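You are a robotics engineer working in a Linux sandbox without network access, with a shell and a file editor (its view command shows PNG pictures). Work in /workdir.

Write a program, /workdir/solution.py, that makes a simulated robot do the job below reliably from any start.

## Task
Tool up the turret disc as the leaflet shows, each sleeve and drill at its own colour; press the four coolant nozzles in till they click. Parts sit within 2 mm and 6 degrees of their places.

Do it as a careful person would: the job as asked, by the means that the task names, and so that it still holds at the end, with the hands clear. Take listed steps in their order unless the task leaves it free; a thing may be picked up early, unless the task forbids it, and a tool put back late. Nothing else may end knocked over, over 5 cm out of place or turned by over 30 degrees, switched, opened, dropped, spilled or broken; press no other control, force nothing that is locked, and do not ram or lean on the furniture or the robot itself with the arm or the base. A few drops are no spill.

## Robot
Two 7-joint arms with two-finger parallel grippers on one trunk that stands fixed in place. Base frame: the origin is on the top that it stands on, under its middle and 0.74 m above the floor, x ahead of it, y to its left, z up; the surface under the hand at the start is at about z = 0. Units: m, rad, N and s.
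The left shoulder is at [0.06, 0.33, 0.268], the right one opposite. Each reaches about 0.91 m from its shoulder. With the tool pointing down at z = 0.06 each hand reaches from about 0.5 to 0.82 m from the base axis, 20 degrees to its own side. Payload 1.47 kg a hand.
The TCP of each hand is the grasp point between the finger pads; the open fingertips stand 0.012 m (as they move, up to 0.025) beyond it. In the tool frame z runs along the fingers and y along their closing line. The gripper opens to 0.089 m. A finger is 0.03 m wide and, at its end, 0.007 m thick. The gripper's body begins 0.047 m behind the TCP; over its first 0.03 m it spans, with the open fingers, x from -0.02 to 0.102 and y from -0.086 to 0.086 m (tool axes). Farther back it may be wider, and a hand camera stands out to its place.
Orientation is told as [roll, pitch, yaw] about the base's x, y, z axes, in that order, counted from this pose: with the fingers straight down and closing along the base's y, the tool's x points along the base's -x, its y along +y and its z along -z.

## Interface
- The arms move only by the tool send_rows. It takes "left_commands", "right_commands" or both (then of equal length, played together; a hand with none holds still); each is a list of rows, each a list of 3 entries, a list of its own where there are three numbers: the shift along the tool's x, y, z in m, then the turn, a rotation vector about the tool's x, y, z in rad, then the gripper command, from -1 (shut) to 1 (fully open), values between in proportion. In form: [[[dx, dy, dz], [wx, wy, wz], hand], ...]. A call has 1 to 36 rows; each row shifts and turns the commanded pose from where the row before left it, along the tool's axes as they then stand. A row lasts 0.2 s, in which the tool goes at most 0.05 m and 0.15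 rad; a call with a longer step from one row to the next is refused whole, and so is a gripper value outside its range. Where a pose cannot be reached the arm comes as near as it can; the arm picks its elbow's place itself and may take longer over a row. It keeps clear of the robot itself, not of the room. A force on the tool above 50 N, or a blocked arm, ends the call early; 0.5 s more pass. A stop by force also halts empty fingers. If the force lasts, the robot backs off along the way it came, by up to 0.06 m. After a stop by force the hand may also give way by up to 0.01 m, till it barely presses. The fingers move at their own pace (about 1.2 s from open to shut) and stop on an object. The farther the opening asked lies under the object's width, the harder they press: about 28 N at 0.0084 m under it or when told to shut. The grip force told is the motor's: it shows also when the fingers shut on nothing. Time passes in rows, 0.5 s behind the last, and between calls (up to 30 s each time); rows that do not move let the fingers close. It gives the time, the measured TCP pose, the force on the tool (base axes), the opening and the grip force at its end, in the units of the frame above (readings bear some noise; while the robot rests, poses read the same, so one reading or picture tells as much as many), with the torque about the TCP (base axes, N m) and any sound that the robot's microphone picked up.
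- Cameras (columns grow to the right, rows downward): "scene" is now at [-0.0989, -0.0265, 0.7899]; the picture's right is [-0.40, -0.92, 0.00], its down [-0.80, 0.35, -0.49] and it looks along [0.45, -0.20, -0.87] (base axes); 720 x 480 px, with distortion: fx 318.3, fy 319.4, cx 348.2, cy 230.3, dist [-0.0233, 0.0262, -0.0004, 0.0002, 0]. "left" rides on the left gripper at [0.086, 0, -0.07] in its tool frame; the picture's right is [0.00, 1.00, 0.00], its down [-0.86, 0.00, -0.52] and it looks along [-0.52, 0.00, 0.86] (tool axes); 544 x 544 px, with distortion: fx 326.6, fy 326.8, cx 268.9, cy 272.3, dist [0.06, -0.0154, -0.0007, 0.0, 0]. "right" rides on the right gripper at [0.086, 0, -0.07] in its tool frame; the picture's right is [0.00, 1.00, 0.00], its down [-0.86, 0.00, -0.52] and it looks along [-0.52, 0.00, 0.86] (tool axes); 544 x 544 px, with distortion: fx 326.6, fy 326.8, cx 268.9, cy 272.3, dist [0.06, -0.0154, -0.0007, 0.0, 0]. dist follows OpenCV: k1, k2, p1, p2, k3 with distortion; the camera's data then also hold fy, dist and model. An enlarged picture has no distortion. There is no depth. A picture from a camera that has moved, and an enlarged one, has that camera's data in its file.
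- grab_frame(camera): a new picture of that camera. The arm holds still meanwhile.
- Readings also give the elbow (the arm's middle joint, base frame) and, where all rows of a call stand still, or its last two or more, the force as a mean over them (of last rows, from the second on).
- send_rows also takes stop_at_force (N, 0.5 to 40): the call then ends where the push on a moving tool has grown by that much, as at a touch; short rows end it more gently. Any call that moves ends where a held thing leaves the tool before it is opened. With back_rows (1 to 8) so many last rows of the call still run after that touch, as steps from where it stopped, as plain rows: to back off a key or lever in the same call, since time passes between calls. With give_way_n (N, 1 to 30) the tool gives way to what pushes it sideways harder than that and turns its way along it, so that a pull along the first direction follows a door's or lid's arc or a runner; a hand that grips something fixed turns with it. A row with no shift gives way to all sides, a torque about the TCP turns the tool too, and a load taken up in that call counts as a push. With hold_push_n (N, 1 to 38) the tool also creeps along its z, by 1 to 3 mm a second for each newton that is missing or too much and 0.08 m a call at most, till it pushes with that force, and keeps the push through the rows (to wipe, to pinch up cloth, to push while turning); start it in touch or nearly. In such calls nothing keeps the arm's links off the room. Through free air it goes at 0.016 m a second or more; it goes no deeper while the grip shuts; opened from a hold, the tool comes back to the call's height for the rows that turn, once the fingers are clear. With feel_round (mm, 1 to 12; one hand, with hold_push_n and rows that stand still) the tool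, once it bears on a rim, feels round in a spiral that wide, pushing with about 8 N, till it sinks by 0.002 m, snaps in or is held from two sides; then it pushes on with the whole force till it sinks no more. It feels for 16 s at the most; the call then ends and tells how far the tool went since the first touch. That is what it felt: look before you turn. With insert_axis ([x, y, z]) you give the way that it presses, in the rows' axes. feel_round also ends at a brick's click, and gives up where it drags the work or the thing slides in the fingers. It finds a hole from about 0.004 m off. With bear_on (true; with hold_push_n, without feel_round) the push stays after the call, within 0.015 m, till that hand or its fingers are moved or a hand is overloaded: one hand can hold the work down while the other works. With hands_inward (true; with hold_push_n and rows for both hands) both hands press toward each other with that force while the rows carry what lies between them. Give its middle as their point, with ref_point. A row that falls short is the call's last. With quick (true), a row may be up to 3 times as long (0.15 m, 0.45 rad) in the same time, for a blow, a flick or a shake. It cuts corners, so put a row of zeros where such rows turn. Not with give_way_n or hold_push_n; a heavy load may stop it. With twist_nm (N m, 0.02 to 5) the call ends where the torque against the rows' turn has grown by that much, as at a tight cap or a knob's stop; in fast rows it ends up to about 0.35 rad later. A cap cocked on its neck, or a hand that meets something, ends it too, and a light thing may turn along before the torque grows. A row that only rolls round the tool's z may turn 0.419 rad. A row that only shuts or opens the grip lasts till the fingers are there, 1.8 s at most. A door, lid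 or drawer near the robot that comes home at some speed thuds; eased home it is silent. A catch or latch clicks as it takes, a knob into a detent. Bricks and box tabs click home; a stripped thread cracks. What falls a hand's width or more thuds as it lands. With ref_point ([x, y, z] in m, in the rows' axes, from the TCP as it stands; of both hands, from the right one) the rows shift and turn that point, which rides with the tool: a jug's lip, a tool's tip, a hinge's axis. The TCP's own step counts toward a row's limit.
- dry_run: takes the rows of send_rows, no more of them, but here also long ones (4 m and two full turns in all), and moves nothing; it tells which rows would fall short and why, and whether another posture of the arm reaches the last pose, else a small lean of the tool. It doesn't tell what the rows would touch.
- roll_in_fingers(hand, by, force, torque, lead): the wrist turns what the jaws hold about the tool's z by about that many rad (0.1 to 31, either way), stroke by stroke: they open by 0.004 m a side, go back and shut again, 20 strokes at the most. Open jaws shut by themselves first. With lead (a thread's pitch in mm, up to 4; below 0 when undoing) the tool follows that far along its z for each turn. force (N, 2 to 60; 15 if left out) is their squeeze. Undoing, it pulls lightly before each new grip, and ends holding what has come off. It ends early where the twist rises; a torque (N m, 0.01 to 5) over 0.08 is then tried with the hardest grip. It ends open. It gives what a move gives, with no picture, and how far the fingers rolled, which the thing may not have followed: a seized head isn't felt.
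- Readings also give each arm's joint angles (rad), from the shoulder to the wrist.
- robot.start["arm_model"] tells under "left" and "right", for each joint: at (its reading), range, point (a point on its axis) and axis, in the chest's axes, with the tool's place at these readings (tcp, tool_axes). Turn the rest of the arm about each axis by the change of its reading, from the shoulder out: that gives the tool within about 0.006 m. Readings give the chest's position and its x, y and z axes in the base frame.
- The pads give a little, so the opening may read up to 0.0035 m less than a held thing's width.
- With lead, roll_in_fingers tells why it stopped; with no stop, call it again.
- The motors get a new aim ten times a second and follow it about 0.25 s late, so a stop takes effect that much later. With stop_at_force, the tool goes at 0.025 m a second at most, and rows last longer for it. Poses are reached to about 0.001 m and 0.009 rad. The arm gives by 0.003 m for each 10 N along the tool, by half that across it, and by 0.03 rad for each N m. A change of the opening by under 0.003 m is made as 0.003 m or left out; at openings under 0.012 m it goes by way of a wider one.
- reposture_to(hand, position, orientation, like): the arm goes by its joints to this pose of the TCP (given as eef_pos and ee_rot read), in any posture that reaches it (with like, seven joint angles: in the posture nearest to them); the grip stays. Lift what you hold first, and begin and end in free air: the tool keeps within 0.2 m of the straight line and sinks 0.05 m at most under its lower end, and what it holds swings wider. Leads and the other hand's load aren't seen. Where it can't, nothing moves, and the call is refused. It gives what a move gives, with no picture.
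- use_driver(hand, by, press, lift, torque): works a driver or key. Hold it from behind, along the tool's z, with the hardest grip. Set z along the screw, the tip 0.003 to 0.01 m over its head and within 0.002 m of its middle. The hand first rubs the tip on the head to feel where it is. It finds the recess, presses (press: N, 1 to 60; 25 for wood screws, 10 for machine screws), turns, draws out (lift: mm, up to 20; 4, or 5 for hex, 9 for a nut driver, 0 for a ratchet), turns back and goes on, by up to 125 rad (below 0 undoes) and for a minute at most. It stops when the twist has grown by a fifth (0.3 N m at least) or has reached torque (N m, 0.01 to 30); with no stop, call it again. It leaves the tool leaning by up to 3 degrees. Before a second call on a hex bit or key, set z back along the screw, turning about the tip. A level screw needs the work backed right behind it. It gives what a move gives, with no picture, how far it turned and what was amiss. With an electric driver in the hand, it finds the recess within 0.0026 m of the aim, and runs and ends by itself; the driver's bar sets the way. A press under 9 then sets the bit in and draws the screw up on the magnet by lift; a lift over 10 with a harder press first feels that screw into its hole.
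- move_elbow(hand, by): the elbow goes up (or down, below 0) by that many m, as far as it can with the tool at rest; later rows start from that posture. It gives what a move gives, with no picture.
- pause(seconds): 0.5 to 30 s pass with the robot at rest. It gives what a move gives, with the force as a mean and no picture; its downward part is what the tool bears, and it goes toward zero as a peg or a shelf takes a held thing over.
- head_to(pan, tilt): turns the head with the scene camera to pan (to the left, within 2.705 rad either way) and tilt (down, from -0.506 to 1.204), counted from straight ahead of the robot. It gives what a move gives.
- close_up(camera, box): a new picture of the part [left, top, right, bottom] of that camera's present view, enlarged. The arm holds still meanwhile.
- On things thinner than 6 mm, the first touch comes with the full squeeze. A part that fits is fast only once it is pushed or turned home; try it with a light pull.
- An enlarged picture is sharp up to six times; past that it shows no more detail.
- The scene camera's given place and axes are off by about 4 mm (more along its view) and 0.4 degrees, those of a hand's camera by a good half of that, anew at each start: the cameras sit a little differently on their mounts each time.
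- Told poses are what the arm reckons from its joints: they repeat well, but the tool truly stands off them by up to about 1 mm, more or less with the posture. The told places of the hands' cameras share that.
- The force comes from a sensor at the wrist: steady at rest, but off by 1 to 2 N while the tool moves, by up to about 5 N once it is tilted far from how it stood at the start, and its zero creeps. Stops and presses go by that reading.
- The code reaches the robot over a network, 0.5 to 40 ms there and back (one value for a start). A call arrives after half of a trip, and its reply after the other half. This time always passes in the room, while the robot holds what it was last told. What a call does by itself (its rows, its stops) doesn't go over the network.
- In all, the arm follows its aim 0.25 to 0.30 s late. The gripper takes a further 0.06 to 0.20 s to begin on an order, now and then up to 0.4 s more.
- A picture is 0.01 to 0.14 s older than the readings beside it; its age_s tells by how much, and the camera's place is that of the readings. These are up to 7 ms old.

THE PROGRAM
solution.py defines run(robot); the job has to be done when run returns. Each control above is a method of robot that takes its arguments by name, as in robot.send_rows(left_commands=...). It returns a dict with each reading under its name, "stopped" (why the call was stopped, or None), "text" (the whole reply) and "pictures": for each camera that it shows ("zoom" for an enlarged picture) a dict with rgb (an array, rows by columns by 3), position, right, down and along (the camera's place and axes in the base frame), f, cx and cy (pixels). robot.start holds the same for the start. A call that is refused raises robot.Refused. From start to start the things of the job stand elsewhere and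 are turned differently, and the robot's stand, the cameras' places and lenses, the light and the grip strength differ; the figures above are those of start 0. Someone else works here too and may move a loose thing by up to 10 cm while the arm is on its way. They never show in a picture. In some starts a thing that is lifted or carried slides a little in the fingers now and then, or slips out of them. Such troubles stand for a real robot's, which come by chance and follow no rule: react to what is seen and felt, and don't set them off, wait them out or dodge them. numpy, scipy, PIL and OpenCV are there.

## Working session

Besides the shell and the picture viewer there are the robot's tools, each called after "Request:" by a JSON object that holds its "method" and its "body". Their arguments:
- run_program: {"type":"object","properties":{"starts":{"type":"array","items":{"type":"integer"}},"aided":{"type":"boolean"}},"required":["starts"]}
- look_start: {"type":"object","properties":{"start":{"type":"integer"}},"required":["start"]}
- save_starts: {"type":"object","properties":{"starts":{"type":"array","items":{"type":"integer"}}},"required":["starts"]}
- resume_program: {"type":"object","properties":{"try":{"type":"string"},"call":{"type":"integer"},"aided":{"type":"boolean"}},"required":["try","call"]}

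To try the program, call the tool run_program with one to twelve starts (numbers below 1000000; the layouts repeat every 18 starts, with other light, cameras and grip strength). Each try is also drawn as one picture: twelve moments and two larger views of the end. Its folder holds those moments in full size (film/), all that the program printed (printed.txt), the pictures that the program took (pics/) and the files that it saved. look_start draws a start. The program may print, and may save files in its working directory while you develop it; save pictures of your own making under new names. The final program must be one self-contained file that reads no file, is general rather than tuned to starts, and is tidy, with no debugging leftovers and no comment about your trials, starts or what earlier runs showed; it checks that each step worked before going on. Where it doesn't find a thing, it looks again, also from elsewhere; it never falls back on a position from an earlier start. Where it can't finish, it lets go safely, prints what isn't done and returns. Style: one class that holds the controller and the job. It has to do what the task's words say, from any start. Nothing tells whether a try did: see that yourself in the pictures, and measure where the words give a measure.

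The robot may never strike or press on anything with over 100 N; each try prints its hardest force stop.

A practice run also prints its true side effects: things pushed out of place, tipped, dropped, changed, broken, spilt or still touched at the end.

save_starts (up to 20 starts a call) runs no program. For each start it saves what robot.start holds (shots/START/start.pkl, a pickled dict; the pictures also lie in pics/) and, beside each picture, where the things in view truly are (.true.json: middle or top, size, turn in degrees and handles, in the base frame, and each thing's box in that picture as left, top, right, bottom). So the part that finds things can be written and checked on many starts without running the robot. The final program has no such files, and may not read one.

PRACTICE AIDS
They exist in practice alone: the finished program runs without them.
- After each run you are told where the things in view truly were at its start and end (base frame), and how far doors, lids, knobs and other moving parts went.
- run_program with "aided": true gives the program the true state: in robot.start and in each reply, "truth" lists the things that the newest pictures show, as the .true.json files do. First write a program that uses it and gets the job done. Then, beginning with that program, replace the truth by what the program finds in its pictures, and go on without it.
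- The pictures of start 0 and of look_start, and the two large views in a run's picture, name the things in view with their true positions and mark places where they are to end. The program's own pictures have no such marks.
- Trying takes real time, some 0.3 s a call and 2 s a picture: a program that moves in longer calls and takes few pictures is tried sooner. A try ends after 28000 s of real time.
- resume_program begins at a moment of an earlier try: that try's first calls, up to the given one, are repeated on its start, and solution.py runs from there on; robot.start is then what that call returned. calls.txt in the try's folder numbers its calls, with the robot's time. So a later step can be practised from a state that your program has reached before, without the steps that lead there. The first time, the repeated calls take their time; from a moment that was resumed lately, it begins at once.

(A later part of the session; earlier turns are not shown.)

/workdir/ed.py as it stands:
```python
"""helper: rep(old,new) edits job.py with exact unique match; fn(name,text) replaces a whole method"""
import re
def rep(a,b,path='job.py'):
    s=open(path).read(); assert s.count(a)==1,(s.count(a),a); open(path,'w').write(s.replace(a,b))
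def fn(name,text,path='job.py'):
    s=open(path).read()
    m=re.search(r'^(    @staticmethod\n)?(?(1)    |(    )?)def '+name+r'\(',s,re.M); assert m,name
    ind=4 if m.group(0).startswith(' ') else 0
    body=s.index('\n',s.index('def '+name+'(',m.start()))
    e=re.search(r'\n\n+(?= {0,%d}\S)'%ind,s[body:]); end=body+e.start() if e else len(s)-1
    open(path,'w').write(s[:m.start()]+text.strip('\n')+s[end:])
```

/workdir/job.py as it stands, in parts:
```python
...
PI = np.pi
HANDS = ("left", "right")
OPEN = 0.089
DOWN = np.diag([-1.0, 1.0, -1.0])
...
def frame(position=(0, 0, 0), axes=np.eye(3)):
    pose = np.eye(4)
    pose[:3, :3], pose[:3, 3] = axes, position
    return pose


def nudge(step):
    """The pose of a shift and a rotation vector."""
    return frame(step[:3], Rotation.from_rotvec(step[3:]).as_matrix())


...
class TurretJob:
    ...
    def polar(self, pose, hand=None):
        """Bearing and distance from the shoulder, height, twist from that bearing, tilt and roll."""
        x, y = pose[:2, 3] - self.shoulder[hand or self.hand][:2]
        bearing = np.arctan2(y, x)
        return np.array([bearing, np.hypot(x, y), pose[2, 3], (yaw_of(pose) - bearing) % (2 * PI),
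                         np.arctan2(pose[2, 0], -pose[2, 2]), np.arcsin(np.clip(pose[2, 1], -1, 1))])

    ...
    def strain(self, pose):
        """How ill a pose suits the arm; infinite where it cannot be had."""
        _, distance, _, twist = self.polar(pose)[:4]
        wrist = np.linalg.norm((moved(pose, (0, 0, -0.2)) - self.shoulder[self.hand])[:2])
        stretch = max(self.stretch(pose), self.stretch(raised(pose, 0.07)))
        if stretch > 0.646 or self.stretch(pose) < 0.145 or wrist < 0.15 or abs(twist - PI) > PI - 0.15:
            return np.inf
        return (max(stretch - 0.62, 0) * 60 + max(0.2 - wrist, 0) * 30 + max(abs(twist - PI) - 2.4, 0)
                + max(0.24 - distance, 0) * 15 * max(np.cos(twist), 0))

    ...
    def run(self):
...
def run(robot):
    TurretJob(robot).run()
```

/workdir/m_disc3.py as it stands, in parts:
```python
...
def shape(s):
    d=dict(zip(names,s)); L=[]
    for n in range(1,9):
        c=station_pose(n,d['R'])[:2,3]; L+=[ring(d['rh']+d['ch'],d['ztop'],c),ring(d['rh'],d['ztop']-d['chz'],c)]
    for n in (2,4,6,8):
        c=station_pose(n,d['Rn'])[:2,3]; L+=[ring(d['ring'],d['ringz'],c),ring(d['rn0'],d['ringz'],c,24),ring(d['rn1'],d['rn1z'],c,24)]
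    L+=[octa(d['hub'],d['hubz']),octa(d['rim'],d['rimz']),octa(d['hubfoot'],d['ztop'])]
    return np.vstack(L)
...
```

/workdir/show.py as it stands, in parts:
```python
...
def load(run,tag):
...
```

Request:
{"method": "run_program", "body": {"starts": [1,3,7,10,13,5,15,17,18,19,20,21]}}

```text
start 1: the program ran to its end; ended at 118 s after 59 calls; force stops 0; side effects: none; picture: runs/025_start1/film.png
truly, at the start (base frame, m): black roughing holder middle [0.435, -0.278, 0.035], turned -47.0 degrees; gold threading holder middle [0.248, 0.052, 0.035], turned 122.0 degrees; orange blanking stopper middle [0.515, -0.182, 0.036], turned -47.0 degrees; boring holder middle [0.203, 0.007, 0.041], turned 122.0 degrees; boring holder middle [0.308, 0.073, 0.041], turned 122.0 degrees; boring holder middle [0.381, -0.311, 0.041], turned -47.0 degrees; boring holder middle [0.472, -0.227, 0.041], turned -47.0 degrees; green reducing sleeve middle [0.646, -0.304, 0.023], turned -36.0 degrees; machine reamer middle [0.02, 0.114, 0.063], turned -47.0 degrees; red reducing sleeve middle [0.679, -0.259, 0.023], turned -36.0 degrees; yellow reducing sleeve middle [0.712, -0.214, 0.023], turned -36.0 degrees; core drill middle [0.103, 0.19, 0.054], turned -47.0 degrees; blue reducing sleeve middle [0.613, -0.349, 0.023], turned -36.0 degrees; stub drill middle [0.144, 0.228, 0.059], turned -47.0 degrees; coolant nozzle middle [0.653, -0.379, 0.038], turned -36.0 degrees; coolant nozzle middle [0.686, -0.334, 0.038], turned -36.0 degrees
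truly, at the end (base frame, m): black roughing holder middle [0.435, -0.278, 0.035], turned -47.0 degrees; gold threading holder middle [0.248, 0.052, 0.035], turned 122.0 degrees; orange blanking stopper middle [0.515, -0.182, 0.036], turned -47.0 degrees; boring holder middle [0.203, 0.007, 0.041], turned 122.0 degrees; boring holder middle [0.308, 0.073, 0.041], turned 122.0 degrees; boring holder middle [0.381, -0.311, 0.041], turned -47.0 degrees; boring holder middle [0.472, -0.227, 0.041], turned -47.0 degrees; green reducing sleeve middle [0.646, -0.304, 0.023], turned -36.0 degrees; machine reamer middle [0.02, 0.114, 0.063], turned -47.0 degrees; red reducing sleeve middle [0.679, -0.259, 0.023], turned -36.0 degrees; yellow reducing sleeve middle [0.712, -0.214, 0.023], turned -36.0 degrees; core drill middle [0.103, 0.19, 0.054], turned -47.0 degrees; blue reducing sleeve middle [0.613, -0.349, 0.023], turned -36.0 degrees; stub drill middle [0.144, 0.228, 0.059], turned -47.0 degrees; coolant nozzle middle [0.653, -0.379, 0.038], turned -36.0 degrees; coolant nozzle middle [0.686, -0.334, 0.038], turned -36.0 degrees
   strain = self.strain(pose)
  File "solution.py", line 890, in strain
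    _, distance, _, twist, _ = self.polar(pose)
    ^^^^^^^^^^^^^^^^^^^^^^^^
ValueError: too many values to unpack (expected 5)

start 3: the program ran to its end; ended at 78 s after 45 calls; force stops 0; side effects: none; picture: runs/025_start3/film.png
truly, at the start (base frame, m): black roughing holder middle [0.224, -0.438, 0.035], turned -79.0 degrees; gold threading holder middle [0.425, -0.042, 0.035], turned 88.0 degrees; orange blanking stopper middle [0.343, -0.399, 0.036], turned -79.0 degrees; boring holder middle [0.362, -0.055, 0.041], turned 88.0 degrees; boring holder middle [0.486, -0.059, 0.041], turned 88.0 degrees; boring holder middle [0.16, -0.437, 0.041], turned -79.0 degrees; boring holder middle [0.282, -0.413, 0.041], turned -79.0 degrees; green reducing sleeve middle [0.425, -0.568, 0.023], turned -107.0 degrees; machine reamer middle [0.37, 0.164, 0.063], turned -123.0 degrees; red reducing sleeve middle [0.479, -0.585, 0.023], turned -107.0 degrees; spotting drill middle [0.417, 0.134, 0.049], turned -123.0 degrees; yellow reducing sleeve middle [0.532, -0.601, 0.023], turned -107.0 degrees; core drill middle [0.464, 0.103, 0.054], turned -123.0 degrees; blue reducing sleeve middle [0.372, -0.551, 0.023], turned -107.0 degrees; stub drill middle [0.511, 0.072, 0.059], turned -123.0 degrees; coolant nozzle middle [0.357, -0.599, 0.038], turned -107.0 degrees
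truly, at the end (base frame, m): black roughing holder middle [0.224, -0.438, 0.035], turned -79.0 degrees; gold threading holder middle [0.425, -0.042, 0.035], turned 88.0 degrees; orange blanking stopper middle [0.343, -0.399, 0.036], turned -79.0 degrees; boring holder middle [0.362, -0.055, 0.041], turned 88.0 degrees; boring holder middle [0.486, -0.059, 0.041], turned 88.0 degrees; boring holder middle [0.16, -0.437, 0.041], turned -79.0 degrees; boring holder middle [0.282, -0.413, 0.041], turned -79.0 degrees; green reducing sleeve middle [0.425, -0.568, 0.023], turned -107.0 degrees; machine reamer middle [0.37, 0.164, 0.063], turned -123.0 degrees; red reducing sleeve middle [0.479, -0.585, 0.023], turned -107.0 degrees; spotting drill middle [0.417, 0.134, 0.049], turned -123.0 degrees; yellow reducing sleeve middle [0.532, -0.601, 0.023], turned -107.0 degrees; core drill middle [0.464, 0.103, 0.054], turned -123.0 degrees; blue reducing sleeve middle [0.372, -0.551, 0.023], turned -107.0 degrees; stub drill middle [0.511, 0.072, 0.059], turned -123.0 degrees; coolant nozzle middle [0.357, -0.599, 0.038], turned -107.0 degrees
   strain = self.strain(pose)
  File "solution.py", line 890, in strain
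    _, distance, _, twist, _ = self.polar(pose)
    ^^^^^^^^^^^^^^^^^^^^^^^^
ValueError: too many values to unpack (expected 5)

start 7: the program ran to its end; ended at 79 s after 46 calls; force stops 0; side effects: none; picture: runs/025_start7/film.png
truly, at the start (base frame, m): black roughing holder middle [0.335, -0.445, 0.035], turned -103.0 degrees; gold threading holder middle [0.315, -0.027, 0.035], turned 109.0 degrees; orange blanking stopper middle [0.459, -0.456, 0.036], turned -103.0 degrees; boring holder middle [0.379, -0.021, 0.041], turned 109.0 degrees; boring holder middle [0.277, -0.419, 0.041], turned -103.0 degrees; boring holder middle [0.398, -0.446, 0.041], turned -103.0 degrees; green reducing sleeve middle [0.398, -0.601, 0.023], turned -66.0 degrees; red reducing sleeve middle [0.449, -0.578, 0.023], turned -66.0 degrees; yellow reducing sleeve middle [0.5, -0.555, 0.023], turned -66.0 degrees; blue reducing sleeve middle [0.347, -0.624, 0.023], turned -66.0 degrees; stub drill middle [0.338, 0.135, 0.059], turned -74.0 degrees; coolant nozzle middle [0.368, -0.67, 0.038], turned -66.0 degrees; coolant nozzle middle [0.419, -0.647, 0.038], turned -66.0 degrees; coolant nozzle middle [0.47, -0.624, 0.038], turned -66.0 degrees; coolant nozzle middle [0.521, -0.601, 0.038], turned -66.0 degrees; leaflet middle [0.628, -0.131, 0.133], turned -90.0 degrees
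truly, at the end (base frame, m): black roughing holder middle [0.335, -0.445, 0.035], turned -103.0 degrees; gold threading holder middle [0.315, -0.027, 0.035], turned 109.0 degrees; orange blanking stopper middle [0.459, -0.456, 0.036], turned -103.0 degrees; boring holder middle [0.379, -0.021, 0.041], turned 109.0 degrees; boring holder middle [0.277, -0.419, 0.041], turned -103.0 degrees; boring holder middle [0.398, -0.446, 0.041], turned -103.0 degrees; green reducing sleeve middle [0.398, -0.601, 0.023], turned -66.0 degrees; red reducing sleeve middle [0.449, -0.578, 0.023], turned -66.0 degrees; yellow reducing sleeve middle [0.5, -0.555, 0.023], turned -66.0 degrees; blue reducing sleeve middle [0.347, -0.624, 0.023], turned -66.0 degrees; stub drill middle [0.338, 0.135, 0.059], turned -74.0 degrees; coolant nozzle middle [0.368, -0.67, 0.038], turned -66.0 degrees; coolant nozzle middle [0.419, -0.647, 0.038], turned -66.0 degrees; coolant nozzle middle [0.47, -0.624, 0.038], turned -66.0 degrees; coolant nozzle middle [0.521, -0.601, 0.038], turned -66.0 degrees; sleeve block middle [0.433, -0.612, 0.014], turned -66.0 degrees
   strain = self.strain(pose)
  File "solution.py", line 890, in strain
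    _, distance, _, twist, _ = self.polar(pose)
    ^^^^^^^^^^^^^^^^^^^^^^^^
ValueError: too many values to unpack (expected 5)

start 10: the program ran to its end; ended at 79 s after 46 calls; force stops 0; side effects: none; picture: runs/025_start10/film.png
truly, at the start (base frame, m): black roughing holder middle [0.321, -0.432, 0.035], turned -76.0 degrees; gold threading holder middle [0.404, -0.037, 0.035], turned 88.0 degrees; orange blanking stopper middle [0.437, -0.386, 0.036], turned -76.0 degrees; boring holder middle [0.341, -0.05, 0.041], turned 88.0 degrees; boring holder middle [0.465, -0.054, 0.041], turned 88.0 degrees; boring holder middle [0.257, -0.435, 0.041], turned -76.0 degrees; boring holder middle [0.377, -0.405, 0.041], turned -76.0 degrees; green reducing sleeve middle [0.308, -0.594, 0.023], turned -109.0 degrees; machine reamer middle [0.375, 0.078, 0.063], turned -89.0 degrees; red reducing sleeve middle [0.361, -0.613, 0.023], turned -109.0 degrees; spotting drill middle [0.431, 0.08, 0.049], turned -89.0 degrees; yellow reducing sleeve middle [0.414, -0.631, 0.023], turned -109.0 degrees; core drill middle [0.487, 0.081, 0.054], turned -89.0 degrees; blue reducing sleeve middle [0.256, -0.576, 0.023], turned -109.0 degrees; stub drill middle [0.543, 0.082, 0.059], turned -89.0 degrees; coolant nozzle middle [0.239, -0.623, 0.038], turned -109.0 degrees
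truly, at the end (base frame, m): black roughing holder middle [0.321, -0.432, 0.035], turned -76.0 degrees; gold threading holder middle [0.404, -0.037, 0.035], turned 88.0 degrees; boring holder middle [0.341, -0.05, 0.041], turned 88.0 degrees; boring holder middle [0.465, -0.054, 0.041], turned 88.0 degrees; boring holder middle [0.257, -0.435, 0.041], turned -76.0 degrees; boring holder middle [0.377, -0.405, 0.041], turned -76.0 degrees; green reducing sleeve middle [0.308, -0.594, 0.023], turned -109.0 degrees; machine reamer middle [0.375, 0.078, 0.063], turned -89.0 degrees; red reducing sleeve middle [0.361, -0.613, 0.023], turned -109.0 degrees; spotting drill middle [0.431, 0.08, 0.049], turned -89.0 degrees; yellow reducing sleeve middle [0.414, -0.631, 0.023], turned -109.0 degrees; core drill middle [0.487, 0.081, 0.054], turned -89.0 degrees; blue reducing sleeve middle [0.256, -0.576, 0.023], turned -109.0 degrees; stub drill middle [0.543, 0.082, 0.059], turned -89.0 degrees; coolant nozzle middle [0.239, -0.623, 0.038], turned -109.0 degrees; coolant nozzle middle [0.292, -0.642, 0.038], turned -109.0 degrees
   strain = self.strain(pose)
  File "solution.py", line 890, in strain
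    _, distance, _, twist, _ = self.polar(pose)
    ^^^^^^^^^^^^^^^^^^^^^^^^
ValueError: too many values to unpack (expected 5)

start 13: the program ran to its end; ended at 80 s after 46 calls; force stops 0; side effects: none; picture: runs/025_start13/film.png
truly, at the start (base frame, m): black roughing holder middle [0.273, -0.43, 0.035], turned -78.0 degrees; gold threading holder middle [0.265, -0.02, 0.035], turned 112.0 degrees; orange blanking stopper middle [0.39, -0.389, 0.036], turned -78.0 degrees; boring holder middle [0.328, -0.011, 0.041], turned 112.0 degrees; boring holder middle [0.209, -0.431, 0.041], turned -78.0 degrees; boring holder middle [0.33, -0.405, 0.041], turned -78.0 degrees; green reducing sleeve middle [0.355, -0.568, 0.023], turned -96.0 degrees; machine reamer middle [0.328, 0.134, 0.063], turned -84.0 degrees; red reducing sleeve middle [0.411, -0.574, 0.023], turned -96.0 degrees; spotting drill middle [0.384, 0.139, 0.049], turned -84.0 degrees; yellow reducing sleeve middle [0.467, -0.58, 0.023], turned -96.0 degrees; core drill middle [0.44, 0.145, 0.054], turned -84.0 degrees; blue reducing sleeve middle [0.3, -0.562, 0.023], turned -96.0 degrees; stub drill middle [0.495, 0.15, 0.059], turned -84.0 degrees; coolant nozzle middle [0.294, -0.612, 0.038], turned -96.0 degrees; coolant nozzle middle [0.35, -0.618, 0.038], turned -96.0 degrees
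truly, at the end (base frame, m): black roughing holder middle [0.273, -0.43, 0.035], turned -78.0 degrees; gold threading holder middle [0.265, -0.02, 0.035], turned 112.0 degrees; boring holder middle [0.328, -0.011, 0.041], turned 112.0 degrees; boring holder middle [0.209, -0.431, 0.041], turned -78.0 degrees; boring holder middle [0.33, -0.405, 0.041], turned -78.0 degrees; green reducing sleeve middle [0.355, -0.568, 0.023], turned -96.0 degrees; machine reamer middle [0.328, 0.134, 0.063], turned -84.0 degrees; red reducing sleeve middle [0.411, -0.574, 0.023], turned -96.0 degrees; spotting drill middle [0.384, 0.139, 0.049], turned -84.0 degrees; yellow reducing sleeve middle [0.467, -0.58, 0.023], turned -96.0 degrees; core drill middle [0.44, 0.145, 0.054], turned -84.0 degrees; blue reducing sleeve middle [0.3, -0.562, 0.023], turned -96.0 degrees; stub drill middle [0.495, 0.15, 0.059], turned -84.0 degrees; coolant nozzle middle [0.294, -0.612, 0.038], turned -96.0 degrees; coolant nozzle middle [0.35, -0.618, 0.038], turned -96.0 degrees; coolant nozzle middle [0.406, -0.624, 0.038], turned -96.0 degrees
   strain = self.strain(pose)
  File "solution.py", line 890, in strain
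    _, distance, _, twist, _ = self.polar(pose)
    ^^^^^^^^^^^^^^^^^^^^^^^^
ValueError: too many values to unpack (expected 5)

start 5: the program ran to its end; ended at 79 s after 45 calls; force stops 0; side effects: none; picture: runs/025_start5/film.png
truly, at the start (base frame, m): black roughing holder middle [0.263, -0.448, 0.035], turned -101.0 degrees; silver finishing holder middle [0.241, 0.001, 0.035], turned 77.0 degrees; gold threading holder middle [0.361, -0.029, 0.035], turned 77.0 degrees; orange blanking stopper middle [0.388, -0.456, 0.036], turned -101.0 degrees; boring holder middle [0.297, -0.029, 0.041], turned 77.0 degrees; boring holder middle [0.418, -0.058, 0.041], turned 77.0 degrees; boring holder middle [0.205, -0.424, 0.041], turned -101.0 degrees; boring holder middle [0.327, -0.447, 0.041], turned -101.0 degrees; green reducing sleeve middle [0.409, -0.582, 0.023], turned -102.0 degrees; red reducing sleeve middle [0.464, -0.595, 0.023], turned -102.0 degrees; yellow reducing sleeve middle [0.519, -0.607, 0.023], turned -102.0 degrees; blue reducing sleeve middle [0.355, -0.57, 0.023], turned -102.0 degrees; stub drill middle [0.328, 0.15, 0.059], turned -77.0 degrees; coolant nozzle middle [0.344, -0.619, 0.038], turned -102.0 degrees; coolant nozzle middle [0.399, -0.631, 0.038], turned -102.0 degrees; coolant nozzle middle [0.453, -0.643, 0.038], turned -102.0 degrees
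truly, at the end (base frame, m): black roughing holder middle [0.263, -0.448, 0.035], turned -101.0 degrees; silver finishing holder middle [0.241, 0.001, 0.035], turned 77.0 degrees; gold threading holder middle [0.361, -0.029, 0.035], turned 77.0 degrees; orange blanking stopper middle [0.388, -0.456, 0.036], turned -101.0 degrees; boring holder middle [0.297, -0.029, 0.041], turned 77.0 degrees; boring holder middle [0.418, -0.058, 0.041], turned 77.0 degrees; boring holder middle [0.205, -0.424, 0.041], turned -101.0 degrees; boring holder middle [0.327, -0.447, 0.041], turned -101.0 degrees; green reducing sleeve middle [0.409, -0.582, 0.023], turned -102.0 degrees; red reducing sleeve middle [0.464, -0.595, 0.023], turned -102.0 degrees; yellow reducing sleeve middle [0.519, -0.607, 0.023], turned -102.0 degrees; blue reducing sleeve middle [0.355, -0.57, 0.023], turned -102.0 degrees; stub drill middle [0.328, 0.15, 0.059], turned -77.0 degrees; coolant nozzle middle [0.344, -0.619, 0.038], turned -102.0 degrees; coolant nozzle middle [0.399, -0.631, 0.038], turned -102.0 degrees; coolant nozzle middle [0.453, -0.643, 0.038], turned -102.0 degrees
   strain = self.strain(pose)
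  File "solution.py", line 890, in strain
    _, distance, _, twist, _ = self.polar(pose)
    ^^^^^^^^^^^^^^^^^^^^^^^^
ValueError: too many values to unpack (expected 5)

start 15: the program ran to its end; ended at 79 s after 45 calls; force stops 0; side effects: none; picture: runs/025_start15/film.png
truly, at the start (base frame, m): black roughing holder middle [0.281, -0.434, 0.035], turned -111.0 degrees; gold threading holder middle [0.393, -0.006, 0.035], turned 107.0 degrees; boring holder middle [0.339, -0.039, 0.041], turned 107.0 degrees; boring holder middle [0.457, -0.001, 0.041], turned 107.0 degrees; boring holder middle [0.228, -0.399, 0.041], turned -111.0 degrees; boring holder middle [0.344, -0.444, 0.041], turned -111.0 degrees; green reducing sleeve middle [0.29, -0.606, 0.023], turned -72.0 degrees; red reducing sleeve middle [0.343, -0.589, 0.023], turned -72.0 degrees; spotting drill middle [0.387, 0.182, 0.049], turned -118.0 degrees; yellow reducing sleeve middle [0.396, -0.572, 0.023], turned -72.0 degrees; core drill middle [0.436, 0.155, 0.054], turned -118.0 degrees; blue reducing sleeve middle [0.237, -0.624, 0.023], turned -72.0 degrees; stub drill middle [0.485, 0.129, 0.059], turned -118.0 degrees; coolant nozzle middle [0.252, -0.671, 0.038], turned -72.0 degrees; coolant nozzle middle [0.306, -0.654, 0.038], turned -72.0 degrees; coolant nozzle middle [0.359, -0.636, 0.038], turned -72.0 degrees
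truly, at the end (base frame, m): black roughing holder middle [0.281, -0.434, 0.035], turned -111.0 degrees; gold threading holder middle [0.393, -0.006, 0.035], turned 107.0 degrees; orange blanking stopper middle [0.403, -0.464, 0.036], turned -111.0 degrees; boring holder middle [0.339, -0.039, 0.041], turned 107.0 degrees; boring holder middle [0.457, -0.001, 0.041], turned 107.0 degrees; boring holder middle [0.228, -0.399, 0.041], turned -111.0 degrees; boring holder middle [0.344, -0.444, 0.041], turned -111.0 degrees; green reducing sleeve middle [0.29, -0.606, 0.023], turned -72.0 degrees; red reducing sleeve middle [0.343, -0.589, 0.023], turned -72.0 degrees; spotting drill middle [0.387, 0.182, 0.049], turned -118.0 degrees; yellow reducing sleeve middle [0.396, -0.572, 0.023], turned -72.0 degrees; core drill middle [0.436, 0.155, 0.054], turned -118.0 degrees; blue reducing sleeve middle [0.237, -0.624, 0.023], turned -72.0 degrees; stub drill middle [0.485, 0.129, 0.059], turned -118.0 degrees; coolant nozzle middle [0.252, -0.671, 0.038], turned -72.0 degrees; coolant nozzle middle [0.306, -0.654, 0.038], turned -72.0 degrees
   strain = self.strain(pose)
  File "solution.py", line 890, in strain
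    _, distance, _, twist, _ = self.polar(pose)
    ^^^^^^^^^^^^^^^^^^^^^^^^
ValueError: too many values to unpack (expected 5)

start 17: the program ran to its end; ended at 81 s after 46 calls; force stops 0; side effects: none; picture: runs/025_start17/film.png
truly, at the start (base frame, m): black roughing holder middle [0.293, -0.43, 0.035], turned -98.0 degrees; gold threading holder middle [0.419, -0.032, 0.035], turned 86.0 degrees; orange blanking stopper middle [0.418, -0.431, 0.036], turned -98.0 degrees; boring holder middle [0.356, -0.043, 0.041], turned 86.0 degrees; boring holder middle [0.48, -0.051, 0.041], turned 86.0 degrees; boring holder middle [0.233, -0.408, 0.041], turned -98.0 degrees; boring holder middle [0.356, -0.426, 0.041], turned -98.0 degrees; green reducing sleeve middle [0.474, -0.568, 0.023], turned -127.0 degrees; machine reamer middle [0.346, 0.112, 0.063], turned -73.0 degrees; red reducing sleeve middle [0.519, -0.602, 0.023], turned -127.0 degrees; spotting drill middle [0.399, 0.128, 0.049], turned -73.0 degrees; yellow reducing sleeve middle [0.564, -0.636, 0.023], turned -127.0 degrees; core drill middle [0.453, 0.145, 0.054], turned -73.0 degrees; blue reducing sleeve middle [0.429, -0.535, 0.023], turned -127.0 degrees; stub drill middle [0.506, 0.162, 0.059], turned -73.0 degrees; coolant nozzle middle [0.399, -0.575, 0.038], turned -127.0 degrees
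truly, at the end (base frame, m): black roughing holder middle [0.293, -0.43, 0.035], turned -98.0 degrees; gold threading holder middle [0.419, -0.032, 0.035], turned 86.0 degrees; orange blanking stopper middle [0.418, -0.431, 0.036], turned -98.0 degrees; boring holder middle [0.356, -0.043, 0.041], turned 86.0 degrees; boring holder middle [0.48, -0.051, 0.041], turned 86.0 degrees; boring holder middle [0.233, -0.408, 0.041], turned -98.0 degrees; boring holder middle [0.356, -0.426, 0.041], turned -98.0 degrees; green reducing sleeve middle [0.474, -0.568, 0.023], turned -127.0 degrees; machine reamer middle [0.346, 0.112, 0.063], turned -73.0 degrees; red reducing sleeve middle [0.519, -0.602, 0.023], turned -127.0 degrees; spotting drill middle [0.399, 0.128, 0.049], turned -73.0 degrees; yellow reducing sleeve middle [0.564, -0.636, 0.023], turned -127.0 degrees; core drill middle [0.453, 0.145, 0.054], turned -73.0 degrees; blue reducing sleeve middle [0.429, -0.535, 0.023], turned -127.0 degrees; stub drill middle [0.506, 0.162, 0.059], turned -73.0 degrees; coolant nozzle middle [0.399, -0.575, 0.038], turned -127.0 degrees
   strain = self.strain(pose)
  File "solution.py", line 890, in strain
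    _, distance, _, twist, _ = self.polar(pose)
    ^^^^^^^^^^^^^^^^^^^^^^^^
ValueError: too many values to unpack (expected 5)

start 18: the program ran to its end; ended at 78 s after 44 calls; force stops 0; side effects: none; picture: runs/025_start18/film.png
truly, at the start (base frame, m): black roughing holder middle [0.303, -0.418, 0.035], turned -84.0 degrees; silver finishing holder middle [0.172, -0.054, 0.035], turned 97.0 degrees; gold threading holder middle [0.295, -0.039, 0.035], turned 97.0 degrees; orange blanking stopper middle [0.425, -0.388, 0.036], turned -84.0 degrees; boring holder middle [0.236, -0.062, 0.041], turned 97.0 degrees; boring holder middle [0.359, -0.046, 0.041], turned 97.0 degrees; boring holder middle [0.24, -0.412, 0.041], turned -84.0 degrees; boring holder middle [0.363, -0.398, 0.041], turned -84.0 degrees; green reducing sleeve middle [0.204, -0.543, 0.023], turned -87.0 degrees; machine reamer middle [0.224, 0.071, 0.063], turned -73.0 degrees; red reducing sleeve middle [0.26, -0.54, 0.023], turned -87.0 degrees; spotting drill middle [0.277, 0.088, 0.049], turned -73.0 degrees; yellow reducing sleeve middle [0.316, -0.536, 0.023], turned -87.0 degrees; core drill middle [0.331, 0.104, 0.054], turned -73.0 degrees; blue reducing sleeve middle [0.148, -0.546, 0.023], turned -87.0 degrees; stub drill middle [0.384, 0.121, 0.059], turned -73.0 degrees
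truly, at the end (base frame, m): black roughing holder middle [0.303, -0.418, 0.035], turned -84.0 degrees; silver finishing holder middle [0.172, -0.054, 0.035], turned 97.0 degrees; gold threading holder middle [0.295, -0.039, 0.035], turned 97.0 degrees; orange blanking stopper middle [0.425, -0.388, 0.036], turned -84.0 degrees; boring holder middle [0.236, -0.062, 0.041], turned 97.0 degrees; boring holder middle [0.359, -0.046, 0.041], turned 97.0 degrees; boring holder middle [0.24, -0.412, 0.041], turned -84.0 degrees; boring holder middle [0.363, -0.398, 0.041], turned -84.0 degrees; green reducing sleeve middle [0.204, -0.543, 0.023], turned -87.0 degrees; machine reamer middle [0.224, 0.071, 0.063], turned -73.0 degrees; red reducing sleeve middle [0.26, -0.54, 0.023], turned -87.0 degrees; spotting drill middle [0.277, 0.088, 0.049], turned -73.0 degrees; yellow reducing sleeve middle [0.316, -0.536, 0.023], turned -87.0 degrees; core drill middle [0.331, 0.104, 0.054], turned -73.0 degrees; blue reducing sleeve middle [0.148, -0.546, 0.023], turned -87.0 degrees; stub drill middle [0.384, 0.121, 0.059], turned -73.0 degrees
   strain = self.strain(pose)
  File "solution.py", line 890, in strain
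    _, distance, _, twist, _ = self.polar(pose)
    ^^^^^^^^^^^^^^^^^^^^^^^^
ValueError: too many values to unpack (expected 5)

start 19: the program ran to its end; ended at 118 s after 59 calls; force stops 0; side effects: none; picture: runs/025_start19/film.png
truly, at the start (base frame, m): black roughing holder middle [0.435, -0.278, 0.035], turned -47.0 degrees; silver finishing holder middle [0.142, -0.012, 0.035], turned 122.0 degrees; gold threading holder middle [0.248, 0.052, 0.035], turned 122.0 degrees; orange blanking stopper middle [0.515, -0.182, 0.036], turned -47.0 degrees; boring holder middle [0.203, 0.007, 0.041], turned 122.0 degrees; boring holder middle [0.308, 0.073, 0.041], turned 122.0 degrees; boring holder middle [0.381, -0.311, 0.041], turned -47.0 degrees; boring holder middle [0.472, -0.227, 0.041], turned -47.0 degrees; green reducing sleeve middle [0.646, -0.304, 0.023], turned -36.0 degrees; machine reamer middle [0.02, 0.114, 0.063], turned -47.0 degrees; red reducing sleeve middle [0.679, -0.259, 0.023], turned -36.0 degrees; spotting drill middle [0.062, 0.152, 0.049], turned -47.0 degrees; yellow reducing sleeve middle [0.712, -0.214, 0.023], turned -36.0 degrees; core drill middle [0.103, 0.19, 0.054], turned -47.0 degrees; blue reducing sleeve middle [0.613, -0.349, 0.023], turned -36.0 degrees; stub drill middle [0.144, 0.228, 0.059], turned -47.0 degrees
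truly, at the end (base frame, m): black roughing holder middle [0.435, -0.278, 0.035], turned -47.0 degrees; silver finishing holder middle [0.142, -0.012, 0.035], turned 122.0 degrees; gold threading holder middle [0.248, 0.052, 0.035], turned 122.0 degrees; orange blanking stopper middle [0.515, -0.182, 0.036], turned -47.0 degrees; boring holder middle [0.203, 0.007, 0.041], turned 122.0 degrees; boring holder middle [0.308, 0.073, 0.041], turned 122.0 degrees; boring holder middle [0.381, -0.311, 0.041], turned -47.0 degrees; boring holder middle [0.472, -0.227, 0.041], turned -47.0 degrees; green reducing sleeve middle [0.646, -0.304, 0.023], turned -36.0 degrees; machine reamer middle [0.02, 0.114, 0.063], turned -47.0 degrees; red reducing sleeve middle [0.679, -0.259, 0.023], turned -36.0 degrees; spotting drill middle [0.062, 0.152, 0.049], turned -47.0 degrees; yellow reducing sleeve middle [0.712, -0.214, 0.023], turned -36.0 degrees; core drill middle [0.103, 0.19, 0.054], turned -47.0 degrees; blue reducing sleeve middle [0.613, -0.349, 0.023], turned -36.0 degrees; stub drill middle [0.144, 0.228, 0.059], turned -47.0 degrees
   strain = self.strain(pose)
  File "solution.py", line 890, in strain
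    _, distance, _, twist, _ = self.polar(pose)
    ^^^^^^^^^^^^^^^^^^^^^^^^
ValueError: too many values to unpack (expected 5)

start 20: the program ran to its end; ended at 82 s after 47 calls; force stops 0; side effects: none; picture: runs/025_start20/film.png
truly, at the start (base frame, m): black roughing holder middle [0.241, -0.395, 0.035], turned -115.0 degrees; silver finishing holder middle [0.162, 0.049, 0.035], turned 83.0 degrees; gold threading holder middle [0.285, 0.033, 0.035], turned 83.0 degrees; orange blanking stopper middle [0.359, -0.434, 0.036], turned -115.0 degrees; boring holder middle [0.222, 0.025, 0.041], turned 83.0 degrees; boring holder middle [0.345, 0.011, 0.041], turned 83.0 degrees; boring holder middle [0.19, -0.356, 0.041], turned -115.0 degrees; boring holder middle [0.302, -0.41, 0.041], turned -115.0 degrees; green reducing sleeve middle [0.377, -0.597, 0.023], turned -92.0 degrees; machine reamer middle [0.388, 0.139, 0.063], turned -90.0 degrees; red reducing sleeve middle [0.433, -0.599, 0.023], turned -92.0 degrees; spotting drill middle [0.444, 0.139, 0.049], turned -90.0 degrees; yellow reducing sleeve middle [0.489, -0.6, 0.023], turned -92.0 degrees; core drill middle [0.5, 0.139, 0.054], turned -90.0 degrees; blue reducing sleeve middle [0.321, -0.596, 0.023], turned -92.0 degrees; stub drill middle [0.556, 0.139, 0.059], turned -90.0 degrees
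truly, at the end (base frame, m): black roughing holder middle [0.241, -0.395, 0.035], turned -115.0 degrees; silver finishing holder middle [0.162, 0.049, 0.035], turned 83.0 degrees; gold threading holder middle [0.285, 0.033, 0.035], turned 83.0 degrees; orange blanking stopper middle [0.359, -0.434, 0.036], turned -115.0 degrees; boring holder middle [0.222, 0.025, 0.041], turned 83.0 degrees; boring holder middle [0.345, 0.011, 0.041], turned 83.0 degrees; boring holder middle [0.19, -0.356, 0.041], turned -115.0 degrees; boring holder middle [0.302, -0.41, 0.041], turned -115.0 degrees; green reducing sleeve middle [0.377, -0.597, 0.023], turned -92.0 degrees; machine reamer middle [0.388, 0.139, 0.063], turned -90.0 degrees; red reducing sleeve middle [0.433, -0.599, 0.023], turned -92.0 degrees; spotting drill middle [0.444, 0.139, 0.049], turned -90.0 degrees; yellow reducing sleeve middle [0.489, -0.6, 0.023], turned -92.0 degrees; core drill middle [0.5, 0.139, 0.054], turned -90.0 degrees; blue reducing sleeve middle [0.321, -0.596, 0.023], turned -92.0 degrees; stub drill middle [0.556, 0.139, 0.059], turned -90.0 degrees
   strain = self.strain(pose)
  File "solution.py", line 890, in strain
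    _, distance, _, twist, _ = self.polar(pose)
    ^^^^^^^^^^^^^^^^^^^^^^^^
ValueError: too many values to unpack (expected 5)

start 21: the program ran to its end; ended at 78 s after 45 calls; force stops 0; side effects: none; picture: runs/025_start21/film.png
truly, at the start (base frame, m): black roughing holder middle [0.224, -0.438, 0.035], turned -79.0 degrees; silver finishing holder middle [0.301, -0.036, 0.035], turned 88.0 degrees; gold threading holder middle [0.425, -0.042, 0.035], turned 88.0 degrees; orange blanking stopper middle [0.342, -0.399, 0.036], turned -79.0 degrees; boring holder middle [0.362, -0.055, 0.041], turned 88.0 degrees; boring holder middle [0.486, -0.059, 0.041], turned 88.0 degrees; boring holder middle [0.16, -0.437, 0.041], turned -79.0 degrees; boring holder middle [0.282, -0.413, 0.041], turned -79.0 degrees; green reducing sleeve middle [0.425, -0.568, 0.023], turned -107.0 degrees; machine reamer middle [0.37, 0.164, 0.063], turned -123.0 degrees; red reducing sleeve middle [0.479, -0.585, 0.023], turned -107.0 degrees; spotting drill middle [0.417, 0.134, 0.049], turned -123.0 degrees; yellow reducing sleeve middle [0.532, -0.601, 0.023], turned -107.0 degrees; core drill middle [0.464, 0.103, 0.054], turned -123.0 degrees; blue reducing sleeve middle [0.372, -0.551, 0.023], turned -107.0 degrees; stub drill middle [0.511, 0.072, 0.059], turned -123.0 degrees
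truly, at the end (base frame, m): black roughing holder middle [0.224, -0.438, 0.035], turned -79.0 degrees; silver finishing holder middle [0.301, -0.036, 0.035], turned 88.0 degrees; gold threading holder middle [0.425, -0.042, 0.035], turned 88.0 degrees; orange blanking stopper middle [0.342, -0.399, 0.036], turned -79.0 degrees; boring holder middle [0.362, -0.055, 0.041], turned 88.0 degrees; boring holder middle [0.486, -0.059, 0.041], turned 88.0 degrees; boring holder middle [0.16, -0.437, 0.041], turned -79.0 degrees; boring holder middle [0.282, -0.413, 0.041], turned -79.0 degrees; green reducing sleeve middle [0.425, -0.568, 0.023], turned -107.0 degrees; machine reamer middle [0.37, 0.164, 0.063], turned -123.0 degrees; red reducing sleeve middle [0.479, -0.585, 0.023], turned -107.0 degrees; spotting drill middle [0.417, 0.134, 0.049], turned -123.0 degrees; yellow reducing sleeve middle [0.532, -0.601, 0.023], turned -107.0 degrees; core drill middle [0.464, 0.103, 0.054], turned -123.0 degrees; blue reducing sleeve middle [0.372, -0.551, 0.023], turned -107.0 degrees; stub drill middle [0.511, 0.072, 0.059], turned -123.0 degrees
   strain = self.strain(pose)
  File "solution.py", line 890, in strain
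    _, distance, _, twist, _ = self.polar(pose)
    ^^^^^^^^^^^^^^^^^^^^^^^^
ValueError: too many values to unpack (expected 5)
```

```bash
cd /workdir && python3 - <<'E'
from ed import *
rep("        _, distance, _, twist, _ = self.polar(pose)\n","        _, distance, _, twist = self.polar(pose)[:4]\n")
E
cat > smoke.py <<'E'
"""offline: plays the job against a kinematic stand-in with perfect vision, to catch plain errors in the code"""
import sys, pickle, glob, numpy as np
import job
from job import *
class Fake:
    class Refused(Exception): pass
    def __init__(s):
        s.start=pickle.load(open('shots/0/start.pkl','rb')); s.r=dict(s.start); s.n=0
    def pose(s,h):
        return frame(s.r[h+'_eef_pos'],Rotation.from_euler('xyz',s.r[h+'_ee_rot']).as_matrix()@DOWN)
    def send_rows(s,**k):
        s.n+=1
        for h in HANDS:
            rows=k.get(h+'_commands')
            if not rows: continue
            assert 1<=len(rows)<=36
            p=s.pose(h)
            for d,w,g in rows:
                assert np.linalg.norm(d)<=0.05 and np.linalg.norm(w)<=0.15 and -1<=g<=1,(d,w,g)
                p=p@nudge([*d,*w])
            s.r[h+'_eef_pos']=p[:3,3].tolist(); s.r[h+'_ee_rot']=Rotation.from_matrix(p[:3,:3]@DOWN).as_euler('xyz').tolist()
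            w=(g+1)/2*OPEN; s.r[h+'_gripper_width']=max(w,s.job.floor())
            t=s.job.polar(p,h)[3]; j=list(s.r[h+'_joint angles']); j[6]=PI-t if h=='right' else t-PI; s.r[h+'_joint angles']=j
        s.r.update(stopped=None,text='',heard='snap'); return dict(s.r)
    def dry_run(s,**k): return dict(text='')
    def move_elbow(s,**k): return dict(s.r)
    def close_up(s,camera,box):
        return dict(pictures=dict(zoom=dict(f=326*544/(box[2]-box[0]),cx=(270-box[0])*544/(box[2]-box[0]),cy=(272-box[1])*544/(box[2]-box[0]),rgb=s.start['pictures']['right']['rgb'])))
class S(TurretJob):
    part=None
    def floor(s): return s.part.shape.width if s.part else 0
    def pick(s,part,*a): s.part=part; return super().pick(part,*a)
    def push_home(s,*a): s.part=None; super().push_home(*a); return True
    def fit(s,*a): return 0.9
    def tell_colours(s,*a): return True
    def note(s,*w):
        if w[0]=='=====' or V: print(*w)
V=False
def make(path):
    f=Fake(); j=S(f); f.job=j
    st=pickle.load(open(path,'rb')); st.pop('shapes')
    for k in ('fixtures','parts','todo','hand','mount','shoulder','columns','calibrated','aim','opening'): setattr(j,k,st[k])
    f.r.update(st['readings']); j.readings=dict(f.r)
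    for t in [*j.fixtures.values(),*j.parts]: t.shape=j.shapes[t.name]
    return j
if __name__=='__main__':
    np.set_printoptions(suppress=True,linewidth=200)
    d=glob.glob(f'runs/{sys.argv[1]}')[0]; fs=sorted(glob.glob(d+'/states/*.pkl'))
    j=make(fs[0]); last=pickle.load(open(fs[-1],'rb'))
    for p,q in zip(j.parts,last['parts']): p.name=q.name; p.shape=j.shapes[p.name]
    j.run(); print('calls',j.robot.n)
E
time python3 smoke.py 021_start2 | tail -5; ./build
```

```text
===== red drill right [0.88 0.6  0.08 2.26 0.   0.  ] [0.21 0.23 0.15 2.15 0.   0.  ]
===== yellow drill right [0.82 0.64 0.09 2.32 0.   0.  ] [0.67 0.29 0.16 2.21 0.   0.  ]
===== blue drill right [0.76 0.68 0.1  2.38 0.   0.  ] [0.13 0.36 0.17 2.22 0.   0.  ]
===== green drill right [0.96 0.57 0.11 2.18 0.   0.  ] [0.47 0.4  0.18 2.41 0.   0.  ]
calls 220
real	0m6.766s
user	0m6.410s
sys	0m0.345s
```

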